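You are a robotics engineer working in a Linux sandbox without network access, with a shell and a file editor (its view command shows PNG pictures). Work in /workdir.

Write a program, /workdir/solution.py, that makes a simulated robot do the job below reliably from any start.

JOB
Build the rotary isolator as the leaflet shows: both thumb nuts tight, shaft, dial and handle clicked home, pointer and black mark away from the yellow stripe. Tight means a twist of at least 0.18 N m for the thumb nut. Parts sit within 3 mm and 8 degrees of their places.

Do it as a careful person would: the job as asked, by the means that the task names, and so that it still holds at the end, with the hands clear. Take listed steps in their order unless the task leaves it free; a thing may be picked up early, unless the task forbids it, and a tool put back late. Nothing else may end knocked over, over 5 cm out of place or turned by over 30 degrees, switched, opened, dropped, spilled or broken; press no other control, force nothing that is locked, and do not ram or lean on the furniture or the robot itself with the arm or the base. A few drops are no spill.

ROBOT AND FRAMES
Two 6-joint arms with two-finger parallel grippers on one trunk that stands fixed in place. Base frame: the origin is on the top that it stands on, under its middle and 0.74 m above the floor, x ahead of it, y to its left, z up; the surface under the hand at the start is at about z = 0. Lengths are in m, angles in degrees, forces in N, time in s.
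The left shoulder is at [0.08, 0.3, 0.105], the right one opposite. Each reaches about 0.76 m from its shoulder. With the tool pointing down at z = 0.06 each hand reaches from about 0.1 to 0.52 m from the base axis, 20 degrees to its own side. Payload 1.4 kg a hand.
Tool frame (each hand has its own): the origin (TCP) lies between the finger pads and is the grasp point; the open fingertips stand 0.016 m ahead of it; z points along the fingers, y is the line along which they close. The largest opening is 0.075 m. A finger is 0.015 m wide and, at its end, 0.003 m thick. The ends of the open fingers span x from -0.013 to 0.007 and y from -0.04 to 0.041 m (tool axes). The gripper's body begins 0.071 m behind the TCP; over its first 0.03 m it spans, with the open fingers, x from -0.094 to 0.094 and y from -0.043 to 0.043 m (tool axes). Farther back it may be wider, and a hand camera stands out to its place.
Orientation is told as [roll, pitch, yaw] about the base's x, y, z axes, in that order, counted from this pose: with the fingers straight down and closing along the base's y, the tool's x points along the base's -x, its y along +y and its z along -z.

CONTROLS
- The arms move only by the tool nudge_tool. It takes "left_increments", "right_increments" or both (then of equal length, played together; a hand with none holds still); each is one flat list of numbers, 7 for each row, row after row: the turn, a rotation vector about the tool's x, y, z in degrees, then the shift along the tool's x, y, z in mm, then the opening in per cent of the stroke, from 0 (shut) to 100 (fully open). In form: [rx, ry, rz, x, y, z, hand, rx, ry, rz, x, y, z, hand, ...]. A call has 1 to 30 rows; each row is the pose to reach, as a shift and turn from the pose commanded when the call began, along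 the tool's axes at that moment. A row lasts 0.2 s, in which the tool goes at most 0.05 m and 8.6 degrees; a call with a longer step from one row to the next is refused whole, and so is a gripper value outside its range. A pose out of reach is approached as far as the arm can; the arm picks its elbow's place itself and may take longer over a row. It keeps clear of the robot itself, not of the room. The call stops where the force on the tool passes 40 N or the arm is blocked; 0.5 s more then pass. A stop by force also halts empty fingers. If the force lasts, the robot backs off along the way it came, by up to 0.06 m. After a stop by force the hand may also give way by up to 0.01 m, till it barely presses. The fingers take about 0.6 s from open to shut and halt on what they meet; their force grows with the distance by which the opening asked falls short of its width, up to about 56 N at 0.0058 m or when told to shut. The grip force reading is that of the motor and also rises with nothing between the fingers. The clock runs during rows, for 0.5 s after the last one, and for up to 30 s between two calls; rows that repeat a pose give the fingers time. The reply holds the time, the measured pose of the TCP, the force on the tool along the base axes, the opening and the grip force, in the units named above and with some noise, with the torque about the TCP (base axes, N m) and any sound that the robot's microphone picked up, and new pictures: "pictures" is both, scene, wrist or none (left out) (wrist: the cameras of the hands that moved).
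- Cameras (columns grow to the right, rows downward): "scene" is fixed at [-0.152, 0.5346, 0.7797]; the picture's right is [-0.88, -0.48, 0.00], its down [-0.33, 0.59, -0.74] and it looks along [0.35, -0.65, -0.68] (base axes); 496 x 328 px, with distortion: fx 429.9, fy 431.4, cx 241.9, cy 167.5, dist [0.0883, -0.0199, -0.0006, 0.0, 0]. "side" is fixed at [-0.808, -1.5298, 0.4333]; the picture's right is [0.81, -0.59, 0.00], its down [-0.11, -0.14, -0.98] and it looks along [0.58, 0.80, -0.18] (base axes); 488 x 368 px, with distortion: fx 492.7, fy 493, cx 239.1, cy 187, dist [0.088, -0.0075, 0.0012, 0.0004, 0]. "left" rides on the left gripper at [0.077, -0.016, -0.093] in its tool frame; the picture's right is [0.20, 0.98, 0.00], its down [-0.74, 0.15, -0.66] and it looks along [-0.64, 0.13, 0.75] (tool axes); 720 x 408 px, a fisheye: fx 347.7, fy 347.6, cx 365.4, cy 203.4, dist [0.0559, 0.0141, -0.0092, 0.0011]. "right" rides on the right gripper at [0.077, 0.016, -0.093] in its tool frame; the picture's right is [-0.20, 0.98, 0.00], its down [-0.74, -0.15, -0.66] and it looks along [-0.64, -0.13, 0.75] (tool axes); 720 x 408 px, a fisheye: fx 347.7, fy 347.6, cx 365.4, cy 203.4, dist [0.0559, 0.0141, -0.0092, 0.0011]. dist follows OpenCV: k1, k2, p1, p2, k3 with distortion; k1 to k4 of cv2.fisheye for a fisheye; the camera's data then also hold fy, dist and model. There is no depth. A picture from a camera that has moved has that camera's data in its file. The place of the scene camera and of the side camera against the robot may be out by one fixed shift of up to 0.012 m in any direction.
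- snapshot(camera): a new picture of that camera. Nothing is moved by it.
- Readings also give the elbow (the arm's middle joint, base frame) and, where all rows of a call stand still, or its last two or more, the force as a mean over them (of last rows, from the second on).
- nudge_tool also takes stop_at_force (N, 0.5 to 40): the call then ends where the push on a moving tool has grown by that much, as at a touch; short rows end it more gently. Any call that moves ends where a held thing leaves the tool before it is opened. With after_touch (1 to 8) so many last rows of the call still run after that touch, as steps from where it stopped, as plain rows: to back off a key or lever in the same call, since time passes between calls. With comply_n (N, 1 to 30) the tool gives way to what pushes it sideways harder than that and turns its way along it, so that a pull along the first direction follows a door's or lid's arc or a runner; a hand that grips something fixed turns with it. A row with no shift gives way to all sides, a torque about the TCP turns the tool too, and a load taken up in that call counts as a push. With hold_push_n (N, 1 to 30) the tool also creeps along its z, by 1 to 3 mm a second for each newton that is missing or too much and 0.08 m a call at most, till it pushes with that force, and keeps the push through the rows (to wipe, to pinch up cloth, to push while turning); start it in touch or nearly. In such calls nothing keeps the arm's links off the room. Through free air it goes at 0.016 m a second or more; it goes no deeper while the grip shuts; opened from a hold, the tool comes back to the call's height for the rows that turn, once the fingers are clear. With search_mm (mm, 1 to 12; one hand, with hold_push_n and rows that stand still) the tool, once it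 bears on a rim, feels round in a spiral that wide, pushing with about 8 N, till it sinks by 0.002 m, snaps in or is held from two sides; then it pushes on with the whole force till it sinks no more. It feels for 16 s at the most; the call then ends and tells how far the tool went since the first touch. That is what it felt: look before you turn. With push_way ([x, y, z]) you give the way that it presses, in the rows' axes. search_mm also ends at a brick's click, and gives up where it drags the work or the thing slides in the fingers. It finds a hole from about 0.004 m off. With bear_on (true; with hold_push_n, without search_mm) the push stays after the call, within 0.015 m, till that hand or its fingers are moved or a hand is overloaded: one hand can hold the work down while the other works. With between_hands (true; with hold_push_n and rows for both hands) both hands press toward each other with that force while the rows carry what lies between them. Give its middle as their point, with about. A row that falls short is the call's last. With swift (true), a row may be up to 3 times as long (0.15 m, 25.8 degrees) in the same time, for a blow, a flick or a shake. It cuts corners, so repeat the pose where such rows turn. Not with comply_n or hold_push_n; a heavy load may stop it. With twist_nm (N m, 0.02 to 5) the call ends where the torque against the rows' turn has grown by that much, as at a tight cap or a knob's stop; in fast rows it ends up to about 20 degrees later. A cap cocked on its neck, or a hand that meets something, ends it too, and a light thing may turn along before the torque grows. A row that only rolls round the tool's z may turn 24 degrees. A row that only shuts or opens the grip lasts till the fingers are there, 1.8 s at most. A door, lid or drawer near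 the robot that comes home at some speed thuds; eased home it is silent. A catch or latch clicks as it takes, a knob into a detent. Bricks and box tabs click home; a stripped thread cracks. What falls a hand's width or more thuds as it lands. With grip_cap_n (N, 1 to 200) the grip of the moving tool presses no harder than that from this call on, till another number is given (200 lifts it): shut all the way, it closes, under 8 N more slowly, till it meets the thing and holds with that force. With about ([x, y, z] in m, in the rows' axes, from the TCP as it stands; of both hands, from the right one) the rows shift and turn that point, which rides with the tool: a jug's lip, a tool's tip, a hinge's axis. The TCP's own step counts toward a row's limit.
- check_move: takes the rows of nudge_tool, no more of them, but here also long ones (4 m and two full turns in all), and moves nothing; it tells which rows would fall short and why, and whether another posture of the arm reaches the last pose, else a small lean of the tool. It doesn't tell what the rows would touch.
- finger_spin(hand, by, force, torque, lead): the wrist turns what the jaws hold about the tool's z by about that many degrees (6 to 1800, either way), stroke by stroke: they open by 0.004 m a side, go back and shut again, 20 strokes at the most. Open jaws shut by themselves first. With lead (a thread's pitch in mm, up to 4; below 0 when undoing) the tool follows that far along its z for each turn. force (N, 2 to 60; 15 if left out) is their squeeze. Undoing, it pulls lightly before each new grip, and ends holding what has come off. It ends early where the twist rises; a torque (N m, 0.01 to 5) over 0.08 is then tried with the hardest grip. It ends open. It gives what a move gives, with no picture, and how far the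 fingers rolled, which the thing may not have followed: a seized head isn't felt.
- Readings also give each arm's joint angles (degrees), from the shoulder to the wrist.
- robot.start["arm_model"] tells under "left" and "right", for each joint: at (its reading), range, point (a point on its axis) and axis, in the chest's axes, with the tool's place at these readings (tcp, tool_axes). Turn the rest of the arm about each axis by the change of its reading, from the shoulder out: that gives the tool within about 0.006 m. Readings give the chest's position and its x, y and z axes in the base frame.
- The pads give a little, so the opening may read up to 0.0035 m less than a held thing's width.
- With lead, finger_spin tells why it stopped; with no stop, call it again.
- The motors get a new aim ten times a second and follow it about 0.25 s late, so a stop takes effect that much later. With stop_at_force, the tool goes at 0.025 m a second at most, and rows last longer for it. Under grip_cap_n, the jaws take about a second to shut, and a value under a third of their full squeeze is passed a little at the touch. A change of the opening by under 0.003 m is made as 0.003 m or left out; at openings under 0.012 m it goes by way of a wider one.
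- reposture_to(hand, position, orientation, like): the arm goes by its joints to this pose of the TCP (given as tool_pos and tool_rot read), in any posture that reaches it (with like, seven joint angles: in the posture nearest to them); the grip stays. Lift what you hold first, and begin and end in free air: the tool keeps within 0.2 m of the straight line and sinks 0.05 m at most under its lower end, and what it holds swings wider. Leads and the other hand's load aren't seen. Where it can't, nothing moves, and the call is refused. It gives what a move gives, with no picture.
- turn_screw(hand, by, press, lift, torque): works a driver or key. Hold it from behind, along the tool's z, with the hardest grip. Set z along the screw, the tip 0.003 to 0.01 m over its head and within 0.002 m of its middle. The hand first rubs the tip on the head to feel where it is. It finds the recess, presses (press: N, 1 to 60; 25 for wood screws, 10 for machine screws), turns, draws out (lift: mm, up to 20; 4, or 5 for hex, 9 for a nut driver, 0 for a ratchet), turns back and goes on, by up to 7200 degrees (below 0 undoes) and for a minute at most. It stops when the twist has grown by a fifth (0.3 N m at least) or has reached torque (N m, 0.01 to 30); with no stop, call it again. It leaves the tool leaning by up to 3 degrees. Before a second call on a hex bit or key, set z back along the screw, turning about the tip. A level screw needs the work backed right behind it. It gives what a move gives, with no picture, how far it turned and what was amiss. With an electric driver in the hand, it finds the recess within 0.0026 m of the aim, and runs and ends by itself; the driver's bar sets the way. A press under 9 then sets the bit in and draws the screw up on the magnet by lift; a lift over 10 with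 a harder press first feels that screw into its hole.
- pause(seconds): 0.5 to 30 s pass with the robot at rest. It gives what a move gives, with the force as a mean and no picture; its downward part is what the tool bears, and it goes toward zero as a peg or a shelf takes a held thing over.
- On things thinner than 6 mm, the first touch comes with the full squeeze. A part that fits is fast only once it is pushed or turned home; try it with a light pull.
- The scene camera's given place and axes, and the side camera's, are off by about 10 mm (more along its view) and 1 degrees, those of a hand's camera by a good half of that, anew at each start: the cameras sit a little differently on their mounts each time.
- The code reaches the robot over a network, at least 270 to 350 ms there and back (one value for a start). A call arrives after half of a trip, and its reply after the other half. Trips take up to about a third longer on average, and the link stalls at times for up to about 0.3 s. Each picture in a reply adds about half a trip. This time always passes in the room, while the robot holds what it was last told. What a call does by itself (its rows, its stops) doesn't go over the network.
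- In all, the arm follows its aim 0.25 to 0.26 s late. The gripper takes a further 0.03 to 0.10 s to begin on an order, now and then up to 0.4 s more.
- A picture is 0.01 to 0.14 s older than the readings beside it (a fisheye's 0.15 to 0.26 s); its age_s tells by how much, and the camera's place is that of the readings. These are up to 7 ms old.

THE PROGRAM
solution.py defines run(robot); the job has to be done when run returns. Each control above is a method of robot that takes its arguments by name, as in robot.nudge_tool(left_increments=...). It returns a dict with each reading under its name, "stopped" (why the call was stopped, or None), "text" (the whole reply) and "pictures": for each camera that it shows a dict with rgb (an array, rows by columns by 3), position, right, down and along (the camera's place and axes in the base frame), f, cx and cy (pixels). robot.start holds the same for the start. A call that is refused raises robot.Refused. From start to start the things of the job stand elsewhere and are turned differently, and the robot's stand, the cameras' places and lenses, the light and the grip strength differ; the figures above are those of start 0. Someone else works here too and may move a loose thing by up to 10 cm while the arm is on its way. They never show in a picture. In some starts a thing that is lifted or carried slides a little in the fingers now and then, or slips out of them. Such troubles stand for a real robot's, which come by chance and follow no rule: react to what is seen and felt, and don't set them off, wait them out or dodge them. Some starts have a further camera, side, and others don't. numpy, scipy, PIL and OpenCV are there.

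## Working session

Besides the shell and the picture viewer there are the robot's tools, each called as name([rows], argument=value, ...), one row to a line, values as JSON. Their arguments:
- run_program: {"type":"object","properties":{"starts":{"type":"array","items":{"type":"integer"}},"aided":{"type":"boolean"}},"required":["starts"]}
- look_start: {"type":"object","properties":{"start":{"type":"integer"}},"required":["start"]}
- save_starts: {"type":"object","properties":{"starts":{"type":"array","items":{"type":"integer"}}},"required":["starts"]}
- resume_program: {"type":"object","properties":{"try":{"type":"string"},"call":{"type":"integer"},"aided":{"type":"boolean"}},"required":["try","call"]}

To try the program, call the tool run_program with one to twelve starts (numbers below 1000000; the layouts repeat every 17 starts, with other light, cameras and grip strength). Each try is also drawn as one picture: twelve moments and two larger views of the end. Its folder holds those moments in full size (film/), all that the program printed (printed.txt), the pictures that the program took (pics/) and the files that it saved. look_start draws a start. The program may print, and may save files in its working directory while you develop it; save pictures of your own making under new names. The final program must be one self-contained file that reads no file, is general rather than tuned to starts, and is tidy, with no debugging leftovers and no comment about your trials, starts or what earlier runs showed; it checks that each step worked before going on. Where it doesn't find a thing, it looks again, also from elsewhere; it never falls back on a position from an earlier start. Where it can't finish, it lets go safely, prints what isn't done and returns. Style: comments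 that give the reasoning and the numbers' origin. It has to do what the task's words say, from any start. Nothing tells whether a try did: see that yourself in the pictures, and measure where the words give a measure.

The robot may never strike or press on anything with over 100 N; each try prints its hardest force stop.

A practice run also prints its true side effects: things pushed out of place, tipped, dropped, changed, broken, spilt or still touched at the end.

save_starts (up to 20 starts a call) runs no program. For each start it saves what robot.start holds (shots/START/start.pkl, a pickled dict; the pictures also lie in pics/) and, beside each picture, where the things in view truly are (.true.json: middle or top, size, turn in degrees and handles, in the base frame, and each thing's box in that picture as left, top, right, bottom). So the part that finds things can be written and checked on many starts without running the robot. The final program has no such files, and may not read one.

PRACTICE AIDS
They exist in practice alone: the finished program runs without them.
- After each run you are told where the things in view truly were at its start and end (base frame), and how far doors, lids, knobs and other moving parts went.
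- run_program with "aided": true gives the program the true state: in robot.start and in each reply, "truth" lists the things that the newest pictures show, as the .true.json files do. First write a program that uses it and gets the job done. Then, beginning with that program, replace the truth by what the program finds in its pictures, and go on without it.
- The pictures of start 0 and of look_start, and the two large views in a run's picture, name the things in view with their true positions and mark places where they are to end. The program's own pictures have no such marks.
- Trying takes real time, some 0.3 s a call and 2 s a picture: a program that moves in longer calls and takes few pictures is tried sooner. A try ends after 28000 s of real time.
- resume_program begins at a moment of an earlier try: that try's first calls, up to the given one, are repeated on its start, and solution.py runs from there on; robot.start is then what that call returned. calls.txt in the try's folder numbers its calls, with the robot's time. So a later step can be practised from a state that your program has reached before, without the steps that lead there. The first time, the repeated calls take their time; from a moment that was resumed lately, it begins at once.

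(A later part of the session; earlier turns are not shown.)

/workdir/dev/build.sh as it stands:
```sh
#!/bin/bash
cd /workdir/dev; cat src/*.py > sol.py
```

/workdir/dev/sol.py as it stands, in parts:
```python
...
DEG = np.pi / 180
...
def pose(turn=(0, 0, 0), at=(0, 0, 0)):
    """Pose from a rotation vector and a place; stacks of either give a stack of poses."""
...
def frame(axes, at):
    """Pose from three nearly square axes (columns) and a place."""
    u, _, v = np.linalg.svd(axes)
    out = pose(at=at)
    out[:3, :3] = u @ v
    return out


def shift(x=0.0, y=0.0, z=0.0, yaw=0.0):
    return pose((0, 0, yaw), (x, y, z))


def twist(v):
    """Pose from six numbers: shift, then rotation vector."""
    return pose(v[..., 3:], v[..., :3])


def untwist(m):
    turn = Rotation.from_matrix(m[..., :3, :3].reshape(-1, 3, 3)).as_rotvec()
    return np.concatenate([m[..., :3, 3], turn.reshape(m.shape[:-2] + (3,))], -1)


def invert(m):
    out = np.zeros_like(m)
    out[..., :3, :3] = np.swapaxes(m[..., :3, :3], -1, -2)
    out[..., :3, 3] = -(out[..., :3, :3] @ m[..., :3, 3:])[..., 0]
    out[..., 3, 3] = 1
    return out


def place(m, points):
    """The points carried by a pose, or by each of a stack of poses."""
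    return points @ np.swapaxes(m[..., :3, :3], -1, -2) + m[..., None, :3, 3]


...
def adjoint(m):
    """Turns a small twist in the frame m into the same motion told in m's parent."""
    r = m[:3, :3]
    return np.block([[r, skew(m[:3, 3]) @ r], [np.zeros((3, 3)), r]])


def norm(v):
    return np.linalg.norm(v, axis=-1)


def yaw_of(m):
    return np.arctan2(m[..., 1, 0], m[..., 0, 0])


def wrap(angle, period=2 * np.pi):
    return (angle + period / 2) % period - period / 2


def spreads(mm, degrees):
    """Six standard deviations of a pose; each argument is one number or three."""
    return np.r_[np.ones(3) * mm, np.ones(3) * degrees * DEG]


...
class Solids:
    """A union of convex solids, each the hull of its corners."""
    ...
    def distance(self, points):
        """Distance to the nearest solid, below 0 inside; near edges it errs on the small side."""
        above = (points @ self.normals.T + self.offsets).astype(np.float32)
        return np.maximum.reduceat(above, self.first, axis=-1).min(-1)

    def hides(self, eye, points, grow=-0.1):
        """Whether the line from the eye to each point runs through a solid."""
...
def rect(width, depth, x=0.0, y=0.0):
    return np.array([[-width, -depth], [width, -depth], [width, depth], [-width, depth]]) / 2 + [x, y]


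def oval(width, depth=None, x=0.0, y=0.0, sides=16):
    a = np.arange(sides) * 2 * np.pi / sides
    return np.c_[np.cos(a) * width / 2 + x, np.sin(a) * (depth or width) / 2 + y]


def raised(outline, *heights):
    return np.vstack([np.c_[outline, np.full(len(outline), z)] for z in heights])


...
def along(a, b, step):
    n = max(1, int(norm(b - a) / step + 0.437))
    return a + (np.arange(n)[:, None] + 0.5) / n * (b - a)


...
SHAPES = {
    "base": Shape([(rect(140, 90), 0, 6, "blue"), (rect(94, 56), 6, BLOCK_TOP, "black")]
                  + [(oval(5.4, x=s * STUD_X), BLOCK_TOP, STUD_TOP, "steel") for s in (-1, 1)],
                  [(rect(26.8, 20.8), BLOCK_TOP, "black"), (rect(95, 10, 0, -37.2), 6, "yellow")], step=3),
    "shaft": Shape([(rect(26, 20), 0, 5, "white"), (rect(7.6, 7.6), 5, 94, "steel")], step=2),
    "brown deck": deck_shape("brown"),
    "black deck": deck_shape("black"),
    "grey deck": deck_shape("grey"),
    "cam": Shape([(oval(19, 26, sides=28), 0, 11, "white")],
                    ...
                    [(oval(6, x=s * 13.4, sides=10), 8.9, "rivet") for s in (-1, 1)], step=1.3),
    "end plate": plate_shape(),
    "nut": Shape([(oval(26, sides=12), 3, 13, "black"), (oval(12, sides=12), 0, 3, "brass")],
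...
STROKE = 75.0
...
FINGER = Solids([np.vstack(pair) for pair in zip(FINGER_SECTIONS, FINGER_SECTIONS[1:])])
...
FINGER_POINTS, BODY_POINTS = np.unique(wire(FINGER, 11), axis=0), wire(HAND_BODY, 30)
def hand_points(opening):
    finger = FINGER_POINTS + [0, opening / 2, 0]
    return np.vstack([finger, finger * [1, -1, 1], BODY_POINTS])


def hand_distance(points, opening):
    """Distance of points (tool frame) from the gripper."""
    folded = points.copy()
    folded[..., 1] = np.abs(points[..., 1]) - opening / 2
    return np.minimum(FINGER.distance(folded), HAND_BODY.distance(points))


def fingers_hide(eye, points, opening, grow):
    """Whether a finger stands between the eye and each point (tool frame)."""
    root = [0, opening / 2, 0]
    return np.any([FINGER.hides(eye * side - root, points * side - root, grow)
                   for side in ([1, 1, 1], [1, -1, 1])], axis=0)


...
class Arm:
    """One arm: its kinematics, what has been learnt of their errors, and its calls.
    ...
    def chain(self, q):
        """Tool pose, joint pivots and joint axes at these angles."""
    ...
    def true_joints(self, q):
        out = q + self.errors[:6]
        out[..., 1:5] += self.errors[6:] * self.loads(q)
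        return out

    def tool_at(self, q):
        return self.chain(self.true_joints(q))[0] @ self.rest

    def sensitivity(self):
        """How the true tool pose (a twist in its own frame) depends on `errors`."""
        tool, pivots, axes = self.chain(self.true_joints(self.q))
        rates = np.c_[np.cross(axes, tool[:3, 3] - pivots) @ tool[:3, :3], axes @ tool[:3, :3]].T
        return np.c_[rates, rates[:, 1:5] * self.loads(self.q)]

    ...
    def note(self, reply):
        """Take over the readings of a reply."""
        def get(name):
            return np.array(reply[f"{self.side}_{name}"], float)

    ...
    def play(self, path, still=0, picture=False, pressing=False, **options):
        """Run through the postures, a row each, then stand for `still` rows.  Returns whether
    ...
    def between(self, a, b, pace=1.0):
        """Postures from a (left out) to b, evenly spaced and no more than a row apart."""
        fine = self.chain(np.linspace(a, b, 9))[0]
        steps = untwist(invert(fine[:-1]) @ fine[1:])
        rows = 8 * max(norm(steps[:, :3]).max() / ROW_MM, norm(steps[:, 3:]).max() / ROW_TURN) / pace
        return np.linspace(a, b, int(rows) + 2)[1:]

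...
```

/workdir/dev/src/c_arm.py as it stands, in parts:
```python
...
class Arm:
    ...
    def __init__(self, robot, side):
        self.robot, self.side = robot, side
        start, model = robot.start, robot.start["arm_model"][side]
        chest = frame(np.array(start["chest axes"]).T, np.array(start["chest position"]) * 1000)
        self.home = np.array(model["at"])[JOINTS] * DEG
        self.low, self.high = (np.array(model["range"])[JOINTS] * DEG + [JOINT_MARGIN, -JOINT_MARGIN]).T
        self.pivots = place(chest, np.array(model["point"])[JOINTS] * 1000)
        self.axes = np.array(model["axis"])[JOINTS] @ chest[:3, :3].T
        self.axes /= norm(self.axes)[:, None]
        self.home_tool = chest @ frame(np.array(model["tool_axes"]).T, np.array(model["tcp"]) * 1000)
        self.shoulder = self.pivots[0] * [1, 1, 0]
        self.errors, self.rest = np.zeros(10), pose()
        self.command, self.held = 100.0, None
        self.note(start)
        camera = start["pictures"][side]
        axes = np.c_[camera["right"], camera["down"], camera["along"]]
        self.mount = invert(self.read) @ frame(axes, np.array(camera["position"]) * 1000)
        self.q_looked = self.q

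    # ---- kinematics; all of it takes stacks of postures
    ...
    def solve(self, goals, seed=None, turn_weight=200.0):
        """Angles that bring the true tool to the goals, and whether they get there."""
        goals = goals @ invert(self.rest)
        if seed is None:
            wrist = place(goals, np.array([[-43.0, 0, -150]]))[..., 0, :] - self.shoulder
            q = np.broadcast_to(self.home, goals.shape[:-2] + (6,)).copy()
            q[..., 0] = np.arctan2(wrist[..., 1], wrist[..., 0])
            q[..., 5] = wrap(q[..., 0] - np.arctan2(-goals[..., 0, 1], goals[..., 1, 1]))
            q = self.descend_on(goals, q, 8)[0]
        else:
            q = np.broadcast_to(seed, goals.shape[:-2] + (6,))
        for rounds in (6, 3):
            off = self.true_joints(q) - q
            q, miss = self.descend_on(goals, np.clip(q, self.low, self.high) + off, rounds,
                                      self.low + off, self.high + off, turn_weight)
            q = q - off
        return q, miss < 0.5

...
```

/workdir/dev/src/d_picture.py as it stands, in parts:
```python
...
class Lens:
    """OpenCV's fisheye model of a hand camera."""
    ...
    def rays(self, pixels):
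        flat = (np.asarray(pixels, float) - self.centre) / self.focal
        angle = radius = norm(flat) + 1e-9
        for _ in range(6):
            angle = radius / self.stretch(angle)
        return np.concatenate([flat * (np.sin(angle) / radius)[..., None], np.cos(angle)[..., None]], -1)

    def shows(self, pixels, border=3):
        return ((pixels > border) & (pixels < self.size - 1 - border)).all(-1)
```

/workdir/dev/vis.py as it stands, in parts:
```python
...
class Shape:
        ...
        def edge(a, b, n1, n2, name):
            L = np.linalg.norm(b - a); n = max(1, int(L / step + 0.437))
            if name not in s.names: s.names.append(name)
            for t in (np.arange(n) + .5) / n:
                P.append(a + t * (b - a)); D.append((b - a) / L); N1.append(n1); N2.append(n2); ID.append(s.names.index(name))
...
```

View /workdir/v/a.png

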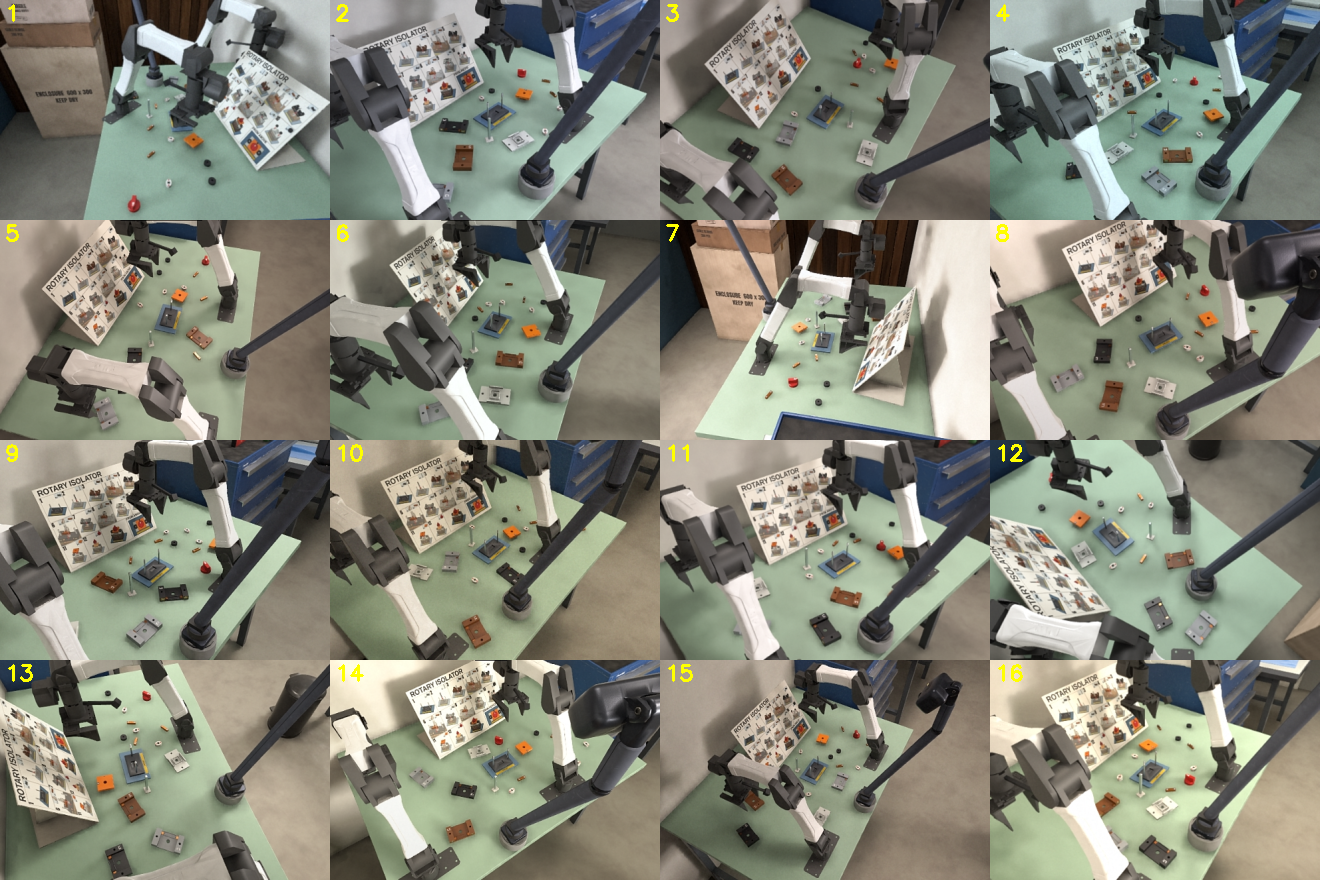

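```bash
cd /workdir/dev/src; python3 - <<'E'
s=open('c_arm.py').read()
s=s.replace("""            q[..., 0] = np.arctan2(wrist[..., 1], wrist[..., 0])
            q[..., 5] = wrap(q[..., 0] - np.arctan2(-goals[..., 0, 1], goals[..., 1, 1]))
""","""            bearing, mirror = np.arctan2(wrist[..., 1], wrist[..., 0]), np.sign(self.axes[0, 2])
            q[..., 0] = mirror * bearing
            q[..., 5] = mirror * wrap(bearing - np.arctan2(-goals[..., 0, 1], goals[..., 1, 1]))
""")
s=s.replace("""        self.q_looked = self.q
""","""        self.lens, self.q_looked = Lens(camera), self.q
""")
open('c_arm.py','w').write(s)
E
cat >> d_picture.py <<'E'


# A colour is the logarithms of red/green, blue/green and brightness, less those of the table
# nearby, which takes out light and colour cast.  Listed are middle and spread of each paint.
COLOURS = {
    "white": ((0.20, 0.15, 0.15), (0.14, 0.14, 0.35)), "grey": ((0.17, 0.18, -0.15), (0.14, 0.14, 0.35)),
    "black": ((0.17, 0.16, -1.00), (0.16, 0.16, 0.45)), "ink": ((0.30, 0.10, -0.70), (0.25, 0.25, 0.80)),
    "brown": ((0.60, -0.10, -0.60), (0.22, 0.22, 0.50)), "red": ((1.15, 0.15, -0.55), (0.50, 0.20, 0.55)),
    "orange": ((0.75, -0.75, -0.30), (0.28, 0.45, 0.55)), "copper": ((0.75, -0.60, -0.40), (0.35, 0.45, 0.70)),
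    "blue": ((-0.10, 0.40, -0.25), (0.18, 0.18, 0.45)), "yellow": ((0.35, -0.80, -0.20), (0.20, 0.40, 0.50)),
    "rivet": ((0.25, 0.10, 0.10), (0.20, 0.20, 0.60)), "brass": ((0.40, -0.50, -0.50), (0.30, 0.40, 0.80)),
}
PAD = 70                                        # pixels round the maps, for shifted look-ups
EDGE_WAYS = 8


def sample(image, pixels, how=cv2.INTER_LINEAR):
    pixels = pixels.astype(np.float32)
    return cv2.remap(image, pixels[..., 0], pixels[..., 1], how, borderMode=cv2.BORDER_REPLICATE)


class Picture:
    """A hand camera's picture with maps of its colours and of its edges by direction."""

    def __init__(self, data):
        self.lens, self.rgb = Lens(data), data["rgb"].astype(np.float32)
        smooth = cv2.GaussianBlur(self.rgb, (0, 0), 0.8)
        logs = np.log(smooth + 12)
        tint, light = logs[..., ::2] - logs[..., 1:2], logs.mean(2)
        # Under any cast the table has some 20 % more green than it has red and blue.
        green = (tint.sum(2) < -0.2) & (np.abs(tint[..., 0] - tint[..., 1]) < 0.45) & (light > 4.3)
        tint -= np.median(tint[green], axis=0) if green.sum() > 500 else -0.2
        self.table = (norm(tint) < 0.11) & (light > 3.9)
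        weight = cv2.resize(self.table.astype(np.float32), None, fx=0.125, fy=0.125, interpolation=cv2.INTER_AREA)
        lit = cv2.resize(light * self.table, weight.shape[::-1], interpolation=cv2.INTER_AREA)
        usual = lit.sum() / (weight.sum() + 1e-6)
        nearby = (cv2.GaussianBlur(lit, (0, 0), 4) + 0.02 * usual) / (cv2.GaussianBlur(weight, (0, 0), 4) + 0.02)
        self.colours = np.dstack([tint, light - cv2.resize(nearby, light.shape[::-1])])
        gx, gy = cv2.Sobel(smooth, -1, 1, 0) / 8, cv2.Sobel(smooth, -1, 0, 1) / 8
        xx, xy, yy = (gx * gx).sum(2), (gx * gy).sum(2), (gy * gy).sum(2)
        self.layers = {}
        ways = np.arange(EDGE_WAYS) * np.pi / EDGE_WAYS
        across = [np.sqrt(np.maximum(c * c * xx + 2 * c * s * xy + s * s * yy, 0))
                  for c, s in zip(np.cos(ways).tolist(), np.sin(ways).tolist())]
        for k in range(EDGE_WAYS):
            sharp = cv2.dilate(np.maximum(across[k] - across[k - EDGE_WAYS // 2], 0), np.ones((2, 2)))
            self.layers[k] = np.pad(sharp / (sharp + 5), PAD, constant_values=0.2)

    def likeness(self, colour):
        """How well each pixel matches a paint, 0 to 1."""
        if colour not in self.layers:
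            middle, spread = np.float32(COLOURS[colour])
            off = (((self.colours - middle) / spread) ** 2).sum(2)
            self.layers[colour] = np.pad(~self.table / (1 + (off / 3) ** 2), PAD, constant_values=0.3)
        return self.layers[colour][PAD:-PAD, PAD:-PAD]

    def look_up(self, keys, pixels, shifts):
        """Mean of the named maps at the pixels, for each shift of them all."""
        width = self.rgb.shape[1] + 2 * PAD
        cells, moves = (pixels.round().astype(int) + PAD) @ [1, width], shifts @ [1, width]
        total = np.zeros(len(shifts))
        for key in np.unique(keys).tolist():
            if key not in self.layers:
                self.likeness(key)
            total += self.layers[key].ravel()[cells[keys == key, None] + moves].sum(0)
        return total / max(len(keys), 1)

    def edges_near(self, pixels, normals, reach):
        """Offset along each normal to the likeliest edge within reach, and its contrast."""
        steps = np.arange(-reach - 1.5, reach + 1.51, 0.5)
        line = pixels[:, None] + steps[:, None] * normals[:, None]
        beside = normals[:, None, ::-1] * [-1, 1]
        profile = sum(sample(self.rgb, line + a * beside, cv2.INTER_CUBIC) for a in (-1.5, -0.5, 0.5, 1.5)) / 4
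        slope = norm(profile[:, 3:] + profile[:, 2:-1] - profile[:, 1:-2] - profile[:, :-3]) / 2
        steps = (steps[3:] + steps[:-3]) / 2
        peak = (slope[:, 1:-1] >= slope[:, 2:]) & (slope[:, 1:-1] > slope[:, :-2])
        merit = peak * np.sqrt(slope[:, 1:-1]) * np.exp(-0.5 * (steps[1:-1] / (0.6 * reach)) ** 2)
        best, row = merit.argmax(1) + 1, np.arange(len(pixels))
        a, b, c = slope[row, best - 1], slope[row, best], slope[row, best + 1]
        found = merit.max(1) > 0
        return found * (steps[best] + 0.25 * (a - c) / np.minimum(a - 2 * b + c, -1e-6)), found * b


class Sight:
    """What a picture should show of a shape that stands at `view` in the camera's frame.
    `hidden` tells which points of that frame other things cover."""

    def __init__(self, picture, shape, view, hidden, most=500):
        self.picture, self.shape, self.view, self.hidden = picture, shape, view, hidden
        eye = invert(view)[:3, 3]
        edges, skin = shape.edges_seen_from(eye), shape.skin_seen_from(eye)
        skin = skin[shape.skin_colours[skin] != "steel"]        # steel mirrors what is round it
        edges = edges[::len(edges) // most + 1]
        skin = skin[shape.marked[skin] | (np.arange(len(skin)) % (2 * len(skin) // most + 1) == 0)]
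        points = place(view, np.vstack([shape.points[edges], shape.skin[skin]]))
        clear = picture.lens.shows(picture.lens.project(points))
        clear[clear] = ~hidden(points[clear])
        self.edges, self.skin = edges[clear[:len(edges)]], skin[clear[len(edges):]]
        self.share = len(self.edges) / max(len(edges), 1)

    def outline(self, view):
        """Edge points in the camera's frame, their pixels and the edges' normals there."""
        points = place(view, self.shape.points[self.edges])
        pixels = self.picture.lens.project(points)
        way = self.picture.lens.project(points + 0.1 * self.shape.ways[self.edges] @ view[:3, :3].T) - pixels
        return points, pixels, way[:, ::-1] * [1, -1] / (norm(way)[:, None] + 1e-9)

    def merits(self, view, shifts):
        """Agreement of edges, of the body's colour and of the marks, for each shift in pixels."""
        picture, shape, limit = self.picture, self.shape, self.picture.lens.size - 1
        _, pixels, normals = self.outline(view)
        ways = (np.arctan2(normals[:, 1], normals[:, 0]) * EDGE_WAYS / np.pi).round().astype(int) % EDGE_WAYS
        edges = picture.look_up(ways, pixels.clip(0, limit), shifts)
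        pixels = picture.lens.project(place(view, shape.skin[self.skin])).clip(0, limit)
        colours, marked = shape.skin_colours[self.skin], shape.marked[self.skin]
        body = picture.look_up(colours[~marked], pixels[~marked], shifts)
        marks = picture.look_up(colours[marked], pixels[marked], shifts) if marked.sum() > 3 else body
        return edges, body, marks

    def slide(self, view, reach):
        """The best of the views shifted across the picture by up to `reach` pixels, with its merit."""
        best, reach = np.zeros(2, int), min(int(reach), PAD - 5)
        for span, step in ((reach, 3), (2, 1)) if reach > 6 else ((reach, 1),):
            line = np.arange(-(span // step), span // step + 1) * step
            shifts = best + np.stack(np.meshgrid(line, line), -1).reshape(-1, 2)
            edges, body, marks = self.merits(view, shifts)
            merit = 0.5 * edges + 0.35 * body + 0.15 * marks
            best = shifts[merit.argmax()]
        middle = self.outline(view)[1].mean(0)
        a, b = self.picture.lens.rays([middle, middle + best])
        moved = pose(at=(b - a) * norm(place(view, self.shape.points[self.edges]).mean(0))) @ view
        return merit.max(), moved

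    def rates(self, view, points, pixels, directions):
        """Motion of the pixels along these directions for each part of a twist of the shape."""
        project = self.picture.lens.project
        pull = np.stack([((project(points + 0.01 * a) - pixels) * directions).sum(1) / 0.01 for a in view[:3, :3].T], 1)
        return np.c_[pull, np.cross(self.shape.points[self.edges], pull)]


class Fit:
    """A pose fitted to the edges of a picture, from `start`, drawn toward `expected` as the
    covariance says.  `offset` and `noise` are what the edges alone tell, against `expected`."""

    def __init__(self, sight, start, expected, covariance, reaches=(5, 4, 3, 2, 2)):
        view, stiffness = start, np.linalg.inv(covariance)
        self.merit = self.edge_merit = self.body_merit = self.mark_merit = 0.0
        for turn, reach in enumerate(reaches):
            if turn in (0, 3):
                sight = Sight(sight.picture, sight.shape, view, sight.hidden)
            if len(sight.edges) < 15:
                return
            points, pixels, normals = sight.outline(view)
            off, contrast = sight.picture.edges_near(pixels, normals, reach)
            rates, lone = sight.rates(view, points, pixels, normals), self.lone(pixels, normals)
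            trust, scale = lone * contrast ** 2 / (contrast ** 2 + 50), max(0.35, reach / 5)
            offset, step = untwist(invert(expected) @ view), np.zeros(6)
            for _ in range(4):
                weight = trust / (1 + ((off - rates @ step) / scale) ** 2) / (2 * scale) ** 2
                information, pull = (rates.T * weight) @ rates, (rates.T * weight) @ off
                step = np.linalg.solve(information + stiffness, pull - stiffness @ offset)
            view = view @ twist(step)
        loose = np.linalg.inv(information + np.diag(spreads(100, 60) ** -2))
        self.view, self.sight = view, sight
        self.offset = offset + step + loose @ (pull - information @ step)
        # Errors along one edge go together, and the shapes are true to about 0.1 mm.
        ray = view[:3, :3].T @ view[:3, 3]
        self.noise = 3 * loose + np.diag(spreads(0.08, 0.15) ** 2)
        self.noise[:3, :3] += np.outer(ray, ray) * 0.003 ** 2
        self.edge_merit = (trust * np.exp(-(off - rates @ step) ** 2)).sum() / max(lone.sum(), 1)
        _, self.body_merit, self.mark_merit = (m[0] for m in sight.merits(view, np.zeros((1, 2), int)))
        self.merit = 0.5 * self.edge_merit + 0.3 * self.body_merit + 0.2 * self.mark_merit

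    @staticmethod
    def lone(pixels, normals):
        """Edge points with no parallel edge so near that the two would blur into one."""
        a, b = cKDTree(pixels).query_pairs(4.0, output_type="ndarray").T
        apart = np.abs(((pixels[a] - pixels[b]) * normals[a]).sum(1))
        beside = np.abs(((pixels[a] - pixels[b]) * normals[b]).sum(1))
        close = (np.abs((normals[a] * normals[b]).sum(1)) > 0.95) & (np.minimum(apart, beside) > 0.7) & (apart < 2.3)
        out = np.ones(len(pixels), bool)
        out[a[close]] = out[b[close]] = False
        return out


class FingerOutline:
    """The edges of the open fingers that their own camera sees, as measured in pictures; they
    stand in for a Shape, to find where the camera sits on the hand."""

    LINES = (((5.1, 0, 16), (5.6, 3, 17.2)), ((5.6, 3, 17.2), (5.8, 7.8, -11)), ((5.8, 7.8, -11), (6, 21.8, -45)),
             ((5.1, 0, 16), (6.3, 3.15, -50)), ((5.1, 0, 16), (-6.7, 0.3, 16)),
             ((-6.7, 0.3, 16), (-28.7, 1, -9)), ((-28.7, 1, -9), (-52.3, 2.8, -35)))

    def __init__(self, opening):
        lines = [(np.array(line) + [0, opening / 2 - 0.3, 0]) * [1, s, 1] for line in self.LINES for s in (1, -1)]
        rows = [(p, (b - a) / norm(b - a)) for a, b in lines for p in along(a, b, 2.0)]
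        self.points, self.ways = map(np.array, zip(*rows))
        self.skin = np.array([(5.7, s * (opening / 2 + 3.5), z) for z in range(-30, 0, 3) for s in (1, -1)])
        self.skin_colours, self.marked = np.full(len(self.skin), "black"), np.zeros(len(self.skin), bool)

    def edges_seen_from(self, eye):
        return np.arange(len(self.points))

    def skin_seen_from(self, eye):
        return np.arange(len(self.skin))
E
```

```text
(no output)
```

```bash
cd /workdir/dev/src; cat > e_world.py <<'E'


# --------------------------------------------------------------------------- what is where

class Belief:
    """A Kalman filter over the arms' errors and the things' poses.  The values stay with their
    owners; a pose is corrected by a twist in its own frame."""

    def __init__(self):
        self.covariance, self.slots = np.zeros((0, 0)), {}

    def add(self, owner, name, spread):
        size = len(self.covariance)
        self.slots[owner, name] = np.arange(size, size + len(spread))
        self.covariance = np.pad(self.covariance, (0, len(spread)))
        self.loosen(owner, name, np.diag(spread ** 2))

    def loosen(self, owner, name, more, keep=1.0):
        """Keep this share of what ties a value down, and add to its uncertainty."""
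        slots = self.slots[owner, name]
        self.covariance[slots] *= keep
        self.covariance[:, slots] *= keep
        self.covariance[np.ix_(slots, slots)] += more

    def rates(self, parts):
        """A measurement's dependence on all values, from its dependence on some."""
        out = np.zeros((6, len(self.covariance)))
        for key, block in parts.items():
            out[:, self.slots[key]] = block
        return out

    def spread_of(self, rates):
        return rates @ self.covariance @ rates.T

    def surprise(self, rates, offset, noise):
        return offset @ np.linalg.solve(self.spread_of(rates) + noise, offset)

    def correct(self, rates, offset, noise):
        gain = np.linalg.solve(self.spread_of(rates) + noise, rates @ self.covariance).T
        self.covariance -= gain @ rates @ self.covariance
        self.covariance = (self.covariance + self.covariance.T) / 2
        change = gain @ offset
        for (owner, name), slots in self.slots.items():
            value = getattr(owner, name)
            if value is not None:
                setattr(owner, name, value + change[slots] if value.ndim == 1 else value @ twist(change[slots]))


class Thing:
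    """A part or an obstacle.  Its pose counts from its parent: the table (None), the arm that
    holds it, or the base that it is built onto.  A thing not found has no pose."""

    def __init__(self, kind, shape, at=None):
        self.kind, self.shape, self.pose = kind, shape, at
        self.parent, self.seen, self.misses = None, 0, 0

    @property
    def world(self):
        if self.parent is None:
            return self.pose
        return (self.parent.tool if isinstance(self.parent, Arm) else self.parent.world) @ self.pose

    @property
    def middle(self):
        return place(self.world, self.shape.middle[None])[0]


def upright_spread(at, mm, degrees):
    """Covariance of a pose whose spreads are told along the world's axes."""
    axes = np.kron(np.eye(2), at[:3, :3].T)
    return axes @ np.diag(spreads(mm, degrees) ** 2) @ axes.T


def match(sight, expected, covariance, start=None):
    """Fit a shape whose pose is only roughly known.  Its outline is first slid over the picture,
    at each size and turn that the covariance allows and that would move it by some pixels."""
    start = expected if start is None else start
    points, pixels, _ = sight.outline(start)
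    root = np.linalg.cholesky(covariance)
    moves = np.stack([sight.rates(start, points, pixels, way) @ root for way in np.eye(2)])
    drift = moves.mean(1, keepdims=True)
    _, warps, ways = np.linalg.svd((moves - drift).reshape(-1, 6) / len(pixels) ** 0.5, full_matrices=False)
    counts = np.minimum(warps[:3] // 1.2, (4, 2, 1))
    reach = 3 + 3 * norm(drift).max()
    tries = []
    for amounts in itertools.product(*(np.arange(-n, n + 1) * 2.4 / (n + 0.5) for n in counts)):
        view = start @ twist(root @ (np.array(amounts) @ ways[:3]))
        was, now = (place(v, sight.shape.points[sight.edges]).mean(0) for v in (start, view))
        tries.append(sight.slide(pose(at=was * norm(now) / norm(was) - now) @ view, reach))
    tries.sort(key=lambda t: -t[0])
    return max((Fit(sight, view, expected, 2 * covariance) for _, view in tries[:2]), key=lambda f: f.merit)


PARTS = ["base", "shaft", "brown deck", "black deck", "grey deck", "end plate", "dial", "handle",
         "cam", "cam", "cam", "bridge", "bridge", "bridge", "nut", "nut"]
# By how much a part may be turned about its upright axis and still be the same.
PERIOD = {"shaft": np.pi, "cam": np.pi, "bridge": np.pi, "end plate": np.pi, "nut": np.pi / 6}
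# What a search goes by: a part's main paint, the height of that paint and its narrow width.
PAINT = {"base": ("blue", 6, 90), "shaft": ("white", 5, 20), "brown deck": ("brown", 10, 56),
         "black deck": ("black", 10, 56), "grey deck": ("grey", 10, 56), "end plate": ("white", 6, 56),
         "dial": ("orange", 24, 56), "handle": ("red", 15, 38), "cam": ("white", 8, 19),
         "bridge": ("copper", 6, 10), "nut": ("black", 9, 26)}
GOOD_FIT = 0.55                                 # true fits have a merit of 0.6 to 0.95

CELL = 3.0                                      # the chart of the table
CHART = np.stack(np.meshgrid(np.arange(-200, 800, CELL), np.arange(-850, 700, CELL), [0.0]), -1)[:, :, 0]
# The leaflet is an A-frame 420 wide and 265 high that leans back by 193 from its front edge.
LEAFLET = Solids([[(x, y, z) for x in (-210, 210) for y, z in ((0, 0), (193, 0), (193, 265), (180, 265))]])
FINGER_OUTLINE_OPENING = 70.0


class World:
    """What the hand cameras have found out about the things, the table and the arms."""

    def __init__(self, robot):
        self.arms = [Arm(robot, "right"), Arm(robot, "left")]
        self.things = [Thing(kind, SHAPES[kind]) for kind in PARTS]
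        self.base, self.leaflet = self.things[0], None
        self.belief, self.glimpses, self.fences = Belief(), [], np.zeros((0, 3))
        self.table = np.zeros(CHART.shape[:2], bool)
        for arm in self.arms:
            # Readings are 2 to 6 degrees off, and the camera some 6 mm and half a degree.
            self.belief.add(arm, "errors", np.r_[[3 * DEG] * 6, 0.004, 0.004, 0.012, 0.012])
            self.belief.add(arm, "mount", spreads((4.5, 4.5, 7), 0.45))
            self.belief.add(arm, "rest", spreads(*self.REST))
            arm.finger_fits = 0
        for thing in self.things:
            self.belief.add(thing, "pose", spreads(1, 1))

    REST = (1.3, 0.35)                          # mm and degrees that the error model leaves over

    def put(self, thing, parent, at, mm, degrees):
        """Give a thing a new parent and pose, known this well along the parent's axes."""
        thing.parent, thing.pose, thing.misses = parent, at, 0
        self.belief.loosen(thing, "pose", upright_spread(at, mm, degrees), keep=0)

    def found(self):
        return [t for t in self.things if t.pose is not None]

    def missing(self):
        return [t for t in self.things if t.pose is None]

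    # ---- following known things

    def expect(self, arm, thing):
        """A thing's pose in the arm's camera, and how that depends on the filter's values."""
        in_hand = thing.pose if thing.parent is arm else invert(arm.tool) @ thing.world
        view = invert(arm.mount) @ in_hand
        parts = {(thing, "pose"): np.eye(6), (arm, "mount"): -adjoint(invert(view))}
        if thing.parent is not arm:
            parts[arm, "rest"] = -adjoint(invert(in_hand))
            parts[arm, "errors"] = parts[arm, "rest"] @ arm.sensitivity()
        if thing.parent is self.base:
            parts[self.base, "pose"] = adjoint(invert(thing.pose))
        return view, self.belief.rates(parts)

    def cover(self, arm, but=None, grow=0.4):
        """A test of which points of the camera's frame the fingers or other things hide."""
        camera = arm.tool @ arm.mount
        others = [(t.shape, invert(t.world) @ camera) for t in self.found() if t is not but]
        if self.leaflet is not None:
            others.append((LEAFLET, invert(self.leaflet) @ camera))

        def hidden(points):
            out = fingers_hide(arm.mount[:3, 3], place(arm.mount, points), arm.opening, 1.0)
            rays = points / norm(points)[:, None]
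            for shape, into in others:
                middle = (shape.middle - into[:3, 3]) @ into[:3, :3]
                near = np.flatnonzero(~out & (middle @ middle - (rays @ middle) ** 2 < (shape.radius + 2) ** 2))
                if len(near):
                    # Ending the sight lines short keeps things that only touch from hiding each other.
                    ends = points[near] - 4 * grow * rays[near]
                    out[near] = shape.hides(into[:3, 3], place(into, ends), grow)
            return out
        return hidden

    def take_in(self, arm, data):
        """Use a new picture: let the arm's leftover error fade with the way moved, learn the
        camera's mount from the fingers, and correct every known thing in view."""
        picture = Picture(data)
        kept = np.exp(-norm(arm.q - arm.q_looked) / 0.8) * 0.99
        arm.rest, arm.q_looked = twist(untwist(arm.rest) * kept), arm.q
        self.belief.loosen(arm, "rest", np.diag(spreads(*self.REST) ** 2) * (1 - kept ** 2), kept)
        if arm.finger_fits < 2 and arm.opening > FINGER_OUTLINE_OPENING:
            self.find_mount(arm, picture)
        self.fits = {}
        for thing in sorted(self.found(), key=lambda t: (t.parent is not arm, -t.shape.radius)):
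            if thing.parent is arm or not isinstance(thing.parent, Arm):
                self.follow(arm, picture, thing)
        return picture

    def find_mount(self, arm, picture):
        view = invert(arm.mount)
        rates = self.belief.rates({(arm, "mount"): -adjoint(arm.mount)})
        sight = Sight(picture, FingerOutline(arm.opening), view, lambda p: np.zeros(len(p), bool))
        fit = match(sight, view, self.belief.spread_of(rates))
        self.log("fingers", arm.side, fit)
        if fit.edge_merit > 0.5:
            self.belief.correct(rates, fit.offset, fit.noise)
            arm.finger_fits += 1

    def follow(self, arm, picture, thing):
        view, rates = self.expect(arm, thing)
        middle = place(view, thing.shape.middle[None])[0]
        if norm(middle) > 520 or middle[2] < 0:
            return
        sight = Sight(picture, thing.shape, view, self.cover(arm, thing))
        if len(sight.edges) < 25 or sight.share < (0.2 if thing.parent or thing is self.base else 0.55):
            return
        fit = match(sight, view, self.belief.spread_of(rates) + np.diag(spreads(0.2, 0.3) ** 2))
        surprise = self.belief.surprise(rates, fit.offset, fit.noise) if fit.merit else np.inf
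        self.log(thing.kind, arm.side, fit, surprise, sight.share)
        if fit.merit > GOOD_FIT and surprise < 45:
            self.belief.correct(rates, fit.offset, fit.noise)
            self.fits[thing], thing.misses = fit, 0
            thing.seen += 1
        elif sight.share > 0.6:
            thing.misses += 1

    # ---- finding things

    def charted(self, arm, camera, z=0.0):
        """Pixels of the chart's cells at this height, and which of them the camera has in view."""
        points = place(invert(camera), CHART + [0, 0, z])
        pixels, reach = arm.lens.project(points), norm(points)
        return pixels, arm.lens.shows(pixels) & (reach < 650) & (camera[2, 3] > 0.42 * reach)

    def finger_mask(self, arm):
        mask = np.zeros(arm.lens.size[::-1], np.uint8)
        for corners, side in itertools.product(FINGER.corner_sets, (1, -1)):
            points = place(invert(arm.mount), (corners + [0, arm.opening / 2, 0]) * [1, side, 1])
            cv2.fillConvexPoly(mask, cv2.convexHull(arm.lens.project(points).astype(np.int32)), 1)
        return cv2.dilate(mask, np.ones((13, 13)))

    def leads(self, arm, picture, kind):
        """Places on the table where a patch of the kind's paint lies, ringed by bare table."""
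        paint, height, width = PAINT[kind]
        pixels, shown = self.charted(arm, arm.tool @ arm.mount, height)
        shown &= sample(self.finger_mask(arm), pixels, cv2.INTER_NEAREST) == 0
        likeness = picture.likeness(paint)
        if kind == "base":
            likeness = np.maximum(likeness, 0.6 * picture.likeness("black"))
        patch = cv2.GaussianBlur(sample(likeness.astype(np.float32), pixels) * shown, (0, 0), 0.33 * width / CELL)
        bare = np.where(shown, sample(picture.table.astype(np.float32), pixels), np.float32(0.5))
        size = np.ptp(SHAPES[kind].corners[:, :2], axis=0).max() / CELL
        ring = cv2.GaussianBlur(bare, (0, 0), size)
        merit = patch * np.minimum(ring / 0.55, 1) ** 2
        rows, columns = np.nonzero((merit == cv2.dilate(merit, np.ones((int(size), int(size))))) & (merit > 0.2) & shown)
        spots = CHART[rows, columns][np.argsort(-merit[rows, columns])]
        taken = [t for t in self.found() if not isinstance(t.parent, Arm)]
        return [s for s in spots
                if all(t.shape.distance(place(invert(t.world), s[None] + [0, 0, 3]))[0] > 6 for t in taken)][:5]

    def try_at(self, arm, picture, thing, spot):
        """Best fit of a thing standing about at the spot, at any turn; returns fit and pose."""
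        into, hidden = invert(arm.tool @ arm.mount), self.cover(arm, thing)
        period, step = PERIOD.get(thing.kind, 2 * np.pi), 12 * DEG if thing.shape.radius > 35 else 15 * DEG
        reach = (6 + 0.3 * thing.shape.radius) * arm.lens.focal[0] / norm(place(into, spot[None])[0])
        tries = []
        for yaw in np.arange(0, period - 1e-6, step):
            at = shift(*spot[:2], yaw=yaw)
            sight = Sight(picture, thing.shape, into @ at, hidden, most=200)
            if sight.share > 0.6 and len(sight.edges) > 20:
                tries.append((*sight.slide(into @ at, reach), at))
        results = []
        for merit, view, at in sorted(tries, key=lambda t: -t[0])[:3]:
            if merit > 0.3:
                foot = (invert(into) @ view)[:3, 3]
                at[:2, 3] = (foot - (foot - invert(into)[:3, 3]) * foot[2] / (foot[2] - invert(into)[2, 3]))[:2]
                self.put(thing, None, at, (4, 4, 0.15), (0.1, 0.1, 7))
                view, rates = self.expect(arm, thing)
                sight = Sight(picture, thing.shape, view, hidden)
                if len(sight.edges) > 20:
                    # The lead came from this very picture, so only size and tilt are in doubt.
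                    sure = self.belief.spread_of(rates)
                    across = np.c_[np.cross(view[:3, :3].T @ view[:3, 3] / norm(view[:3, 3]), np.eye(3)), np.zeros((3, 3))]
                    sure -= sure @ across.T @ np.linalg.solve(across @ sure @ across.T + 16 * np.eye(3), across @ sure)
                    results.append((match(sight, view, sure), at))
        thing.pose = None
        return max(results, key=lambda r: r[0].merit, default=(None, None))

    def search(self, arm, picture):
        """Look in a picture for the things that are missing."""
        kinds = list(dict.fromkeys(t.kind for t in self.missing()))
        for kind in kinds:
            for spot in self.leads(arm, picture, kind):
                thing = next((t for t in self.missing() if t.kind == kind), None)
                if thing is None:
                    break
                fit, at = self.try_at(arm, picture, thing, spot)
                if fit is None:
                    continue
                self.log("new " + kind, arm.side, fit, spot=spot)
                if fit.merit > GOOD_FIT + 0.1 and fit.sight.share > 0.6:
                    self.put(thing, None, at, (60, 60, 0.15), (0.1, 0.1, 30))
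                    self.belief.correct(self.expect(arm, thing)[1], fit.offset, fit.noise)
                    self.fits[thing], thing.seen = fit, 1

    def glimpse(self, arm, picture):
        """Keep a picture's bare table, and chart all such pictures anew with today's calibration."""
        clear = self.finger_mask(arm) == 0
        self.glimpses.append((arm, arm.q, (clear * (1 + picture.table)).astype(np.uint8)))
        self.table, self.viewed = np.zeros((2,) + CHART.shape[:2], bool)
        for arm, q, mask in self.glimpses:
            pixels, shown = self.charted(arm, arm.tool_at(q) @ invert(arm.rest) @ arm.mount)
            state = sample(mask, pixels, cv2.INTER_NEAREST) * shown
            self.viewed |= state > 0
            self.table |= cv2.morphologyEx((state == 2).astype(np.uint8), cv2.MORPH_OPEN, np.ones((9, 9))) > 0
        # The table is convex and the arms stand on it.  Beyond its edges walls and cupboards may
        # rise, so the edges are fences, except those behind the robot.
        hull = ConvexHull(np.vstack([CHART[self.table], [a.shoulder for a in self.arms]])[:, :2])
        self.fences = hull.equations[hull.equations[:, 0] > -0.35]
        self.on_table = (CHART[::2, ::2, :2] @ hull.equations[:, :2].T + hull.equations[:, 2]).max(2) < -15

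    def find_leaflet(self):
        """The leaflet is a 420 mm front edge with bare table before it and none behind."""
        covered = (self.viewed & ~self.table)[::2, ::2] & self.on_table
        chart = covered.astype(np.float32) - self.table[::2, ::2]
        x, y = np.meshgrid(*[np.arange(-45, 46) * 2 * CELL] * 2)
        best = (0.0,)
        for yaw in np.arange(-180, 180, 2) * DEG:
            u, v = x * np.cos(yaw) + y * np.sin(yaw), y * np.cos(yaw) - x * np.sin(yaw)
            behind = (np.abs(u) < 210) & (v > 0) & (v < 70)
            before = (np.abs(u) < 250) & (v < 0) & (v > -40)
            beside = (np.abs(u) > 210) & (np.abs(u) < 260) & (v > 0) & (v < 25)
            template = (behind / behind.sum() - (before | beside) / (before | beside).sum()).astype(np.float32)
            merit = cv2.filter2D(chart, -1, template, borderType=cv2.BORDER_CONSTANT)
            row, column = np.unravel_index(merit.argmax(), merit.shape)
            best = max(best, (merit[row, column], *CHART[2 * row, 2 * column, :2], yaw))
        self.log("leaflet", None, None, best)
        if best[0] > 1.1:                       # 2 is a perfect match, and 1 one side of it
            self.leaflet = shift(best[1], best[2], yaw=best[3])

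    def log(self, *a, **k):
        pass
E
cat > f_moves.py <<'E'


# --------------------------------------------------------------------------- moving about

FAR = 30.0                                      # gaps beyond this are not worked out
LINK_RADIUS = 48.0
# The robot's own fixtures: the camera pole at the origin, and each arm's plate and column.
FIXTURES = Solids([np.vstack([raised(oval(105, sides=8), 0, 60), raised(oval(70, x=-60, sides=8), 450)])]
                  + [raised(outline, 0, top) for y in (-300, 300)
                     for outline, top in ((rect(76, 204, 60, y), 6), (oval(100, x=60, y=y, sides=8), 130))])


class Trouble(Exception):
    """A step did not work; the state of things has been noted, so it can be tried anew."""


class Mover(World):
    """Plans and makes moves that keep clear of everything known."""

    def __init__(self, robot):
        super().__init__(robot)
        self.robot, self.surveyed = robot, False
        self.random = np.random.default_rng(0)
        # Postures with the hand up and its camera looking down, to choose views and detours from.
        low, high = np.array([[-125, -50, 40, -20, 30, -115], [125, 60, 150, 85, 150, 115]]) * DEG
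        for arm in self.arms:
            q = self.random.uniform(low, high, (40000, 6))
            tool = arm.tool_at(q)
            camera = tool @ arm.mount
            arm.postures = q[(camera[:, 2, 2] < -0.72) & (camera[:, 2, 3] < 370) & (tool[:, 2, 3] > 110)][:2500]
        for arm in self.arms:
            self.glimpse(arm, self.take_in(arm, robot.start["pictures"][arm.side]))

    @staticmethod
    def links(arm, q):
        """Points along upper arm, forearm and wrist."""
        pivots = arm.chain(arm.true_joints(q))[1]
        share = np.array([0.25, 0.5, 0.75, 1.0])[:, None]
        return np.concatenate([pivots[..., i, None, :] * (1 - share) + pivots[..., i + 1, None, :] * share
                               for i in range(1, 5)], -2)

    @staticmethod
    def hand_gap(in_hand, shape, opening):
        """Gap between the gripper and a shape at each of these poses in the tool's frame."""
        gap = np.full(len(in_hand), FAR)
        near = hand_distance(place(in_hand, shape.middle[None])[:, 0], opening) < shape.radius + FAR
        if near.any():
            tips = hand_points(opening)
            tips = tips[tips[:, 2] > -12]
            gap[near] = np.minimum(hand_distance(place(in_hand[near], shape.hull_points), opening).min(1),
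                                   shape.distance(place(invert(in_hand[near]), tips)).min(1))
        return np.minimum(gap, FAR)

    @staticmethod
    def part_gap(poses, shape, other):
        """Gap between a shape at each of these poses in another's frame, and that other."""
        gap = np.full(len(poses), FAR)
        near = other.distance(place(poses, shape.middle[None])[:, 0]) < shape.radius + FAR
        if near.any():
            gap[near] = np.minimum(other.distance(place(poses[near], shape.hull_points)).min(1),
                                   shape.distance(place(invert(poses[near]), other.hull_points)).min(1))
        return np.minimum(gap, FAR)

    def room_gap(self, arm, q, opening, load=None):
        """Gap of the arm to the robot, the leaflet and the fences, less 10 mm for what these
        coarse shapes and charts may be off."""
        hand = hand_points(opening)[::3]
        if load is not None:
            hand = np.vstack([hand, place(load[1], load[0].hull_points[::6])])
        hand, links = place(arm.tool_at(q), hand), self.links(arm, q)
        other = next(a for a in self.arms if a is not arm)
        theirs = cKDTree(np.vstack([self.links(other, other.q), place(other.tool, hand_points(STROKE)[::3])]))
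        gaps = [FIXTURES.distance(hand).min(1) + 7,
                norm(hand[:, :, None] - links[:, None, :4]).min((1, 2)) - LINK_RADIUS,
                theirs.query(hand[:, ::4])[0].min(1) - LINK_RADIUS, theirs.query(links)[0].min(1) - 2 * LINK_RADIUS]
        for points, radius in ((hand, 0), (links, LINK_RADIUS)):
            gaps.append(-(points[..., :2] @ self.fences[:, :2].T + self.fences[:, 2]).max((1, 2)) - radius)
            if self.leaflet is not None:
                gaps.append(LEAFLET.distance(place(invert(self.leaflet), points)).min(1) - radius)
        if not self.surveyed:
            # Until the table is known, stay over the height of any part and near the shoulder.
            gaps += [hand[..., 2].min(1) - 105, 380 - norm(hand[..., :2] - arm.shoulder[:2]).max(1)]
        return np.min(gaps, axis=0) - 10

    def things_gap(self, tools, opening, ignore=(), load=None):
        """Gap of the gripper, and of its load (shape, pose in hand), to the things."""
        gap = np.full(len(tools), FAR)
        for thing in self.found():
            if thing not in ignore and not isinstance(thing.parent, Arm):
                at = thing.world
                gap = np.minimum(gap, self.hand_gap(invert(tools) @ at, thing.shape, opening))
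                if load is not None:
                    gap = np.minimum(gap, self.part_gap(invert(at) @ tools @ load[1], load[0], thing.shape))
        return gap

    def gap(self, arm, q):
        """Gap of the arm as it is, with what it holds, to everything."""
        load = arm.held and (arm.held.shape, arm.held.pose)
        tools, lowest = arm.tool_at(q), hand_points(arm.opening)
        if load:
            lowest = np.vstack([lowest, place(load[1], load[0].corners)])
        return np.min([self.room_gap(arm, q, arm.opening, load), self.things_gap(tools, arm.opening, (), load),
                       place(tools, lowest)[..., 2].min(1)], axis=0)

    def route(self, arm, goal, start=None, margin=14.0):
        """Corners of a free way to a posture, or None.  It goes straight in the joints if it
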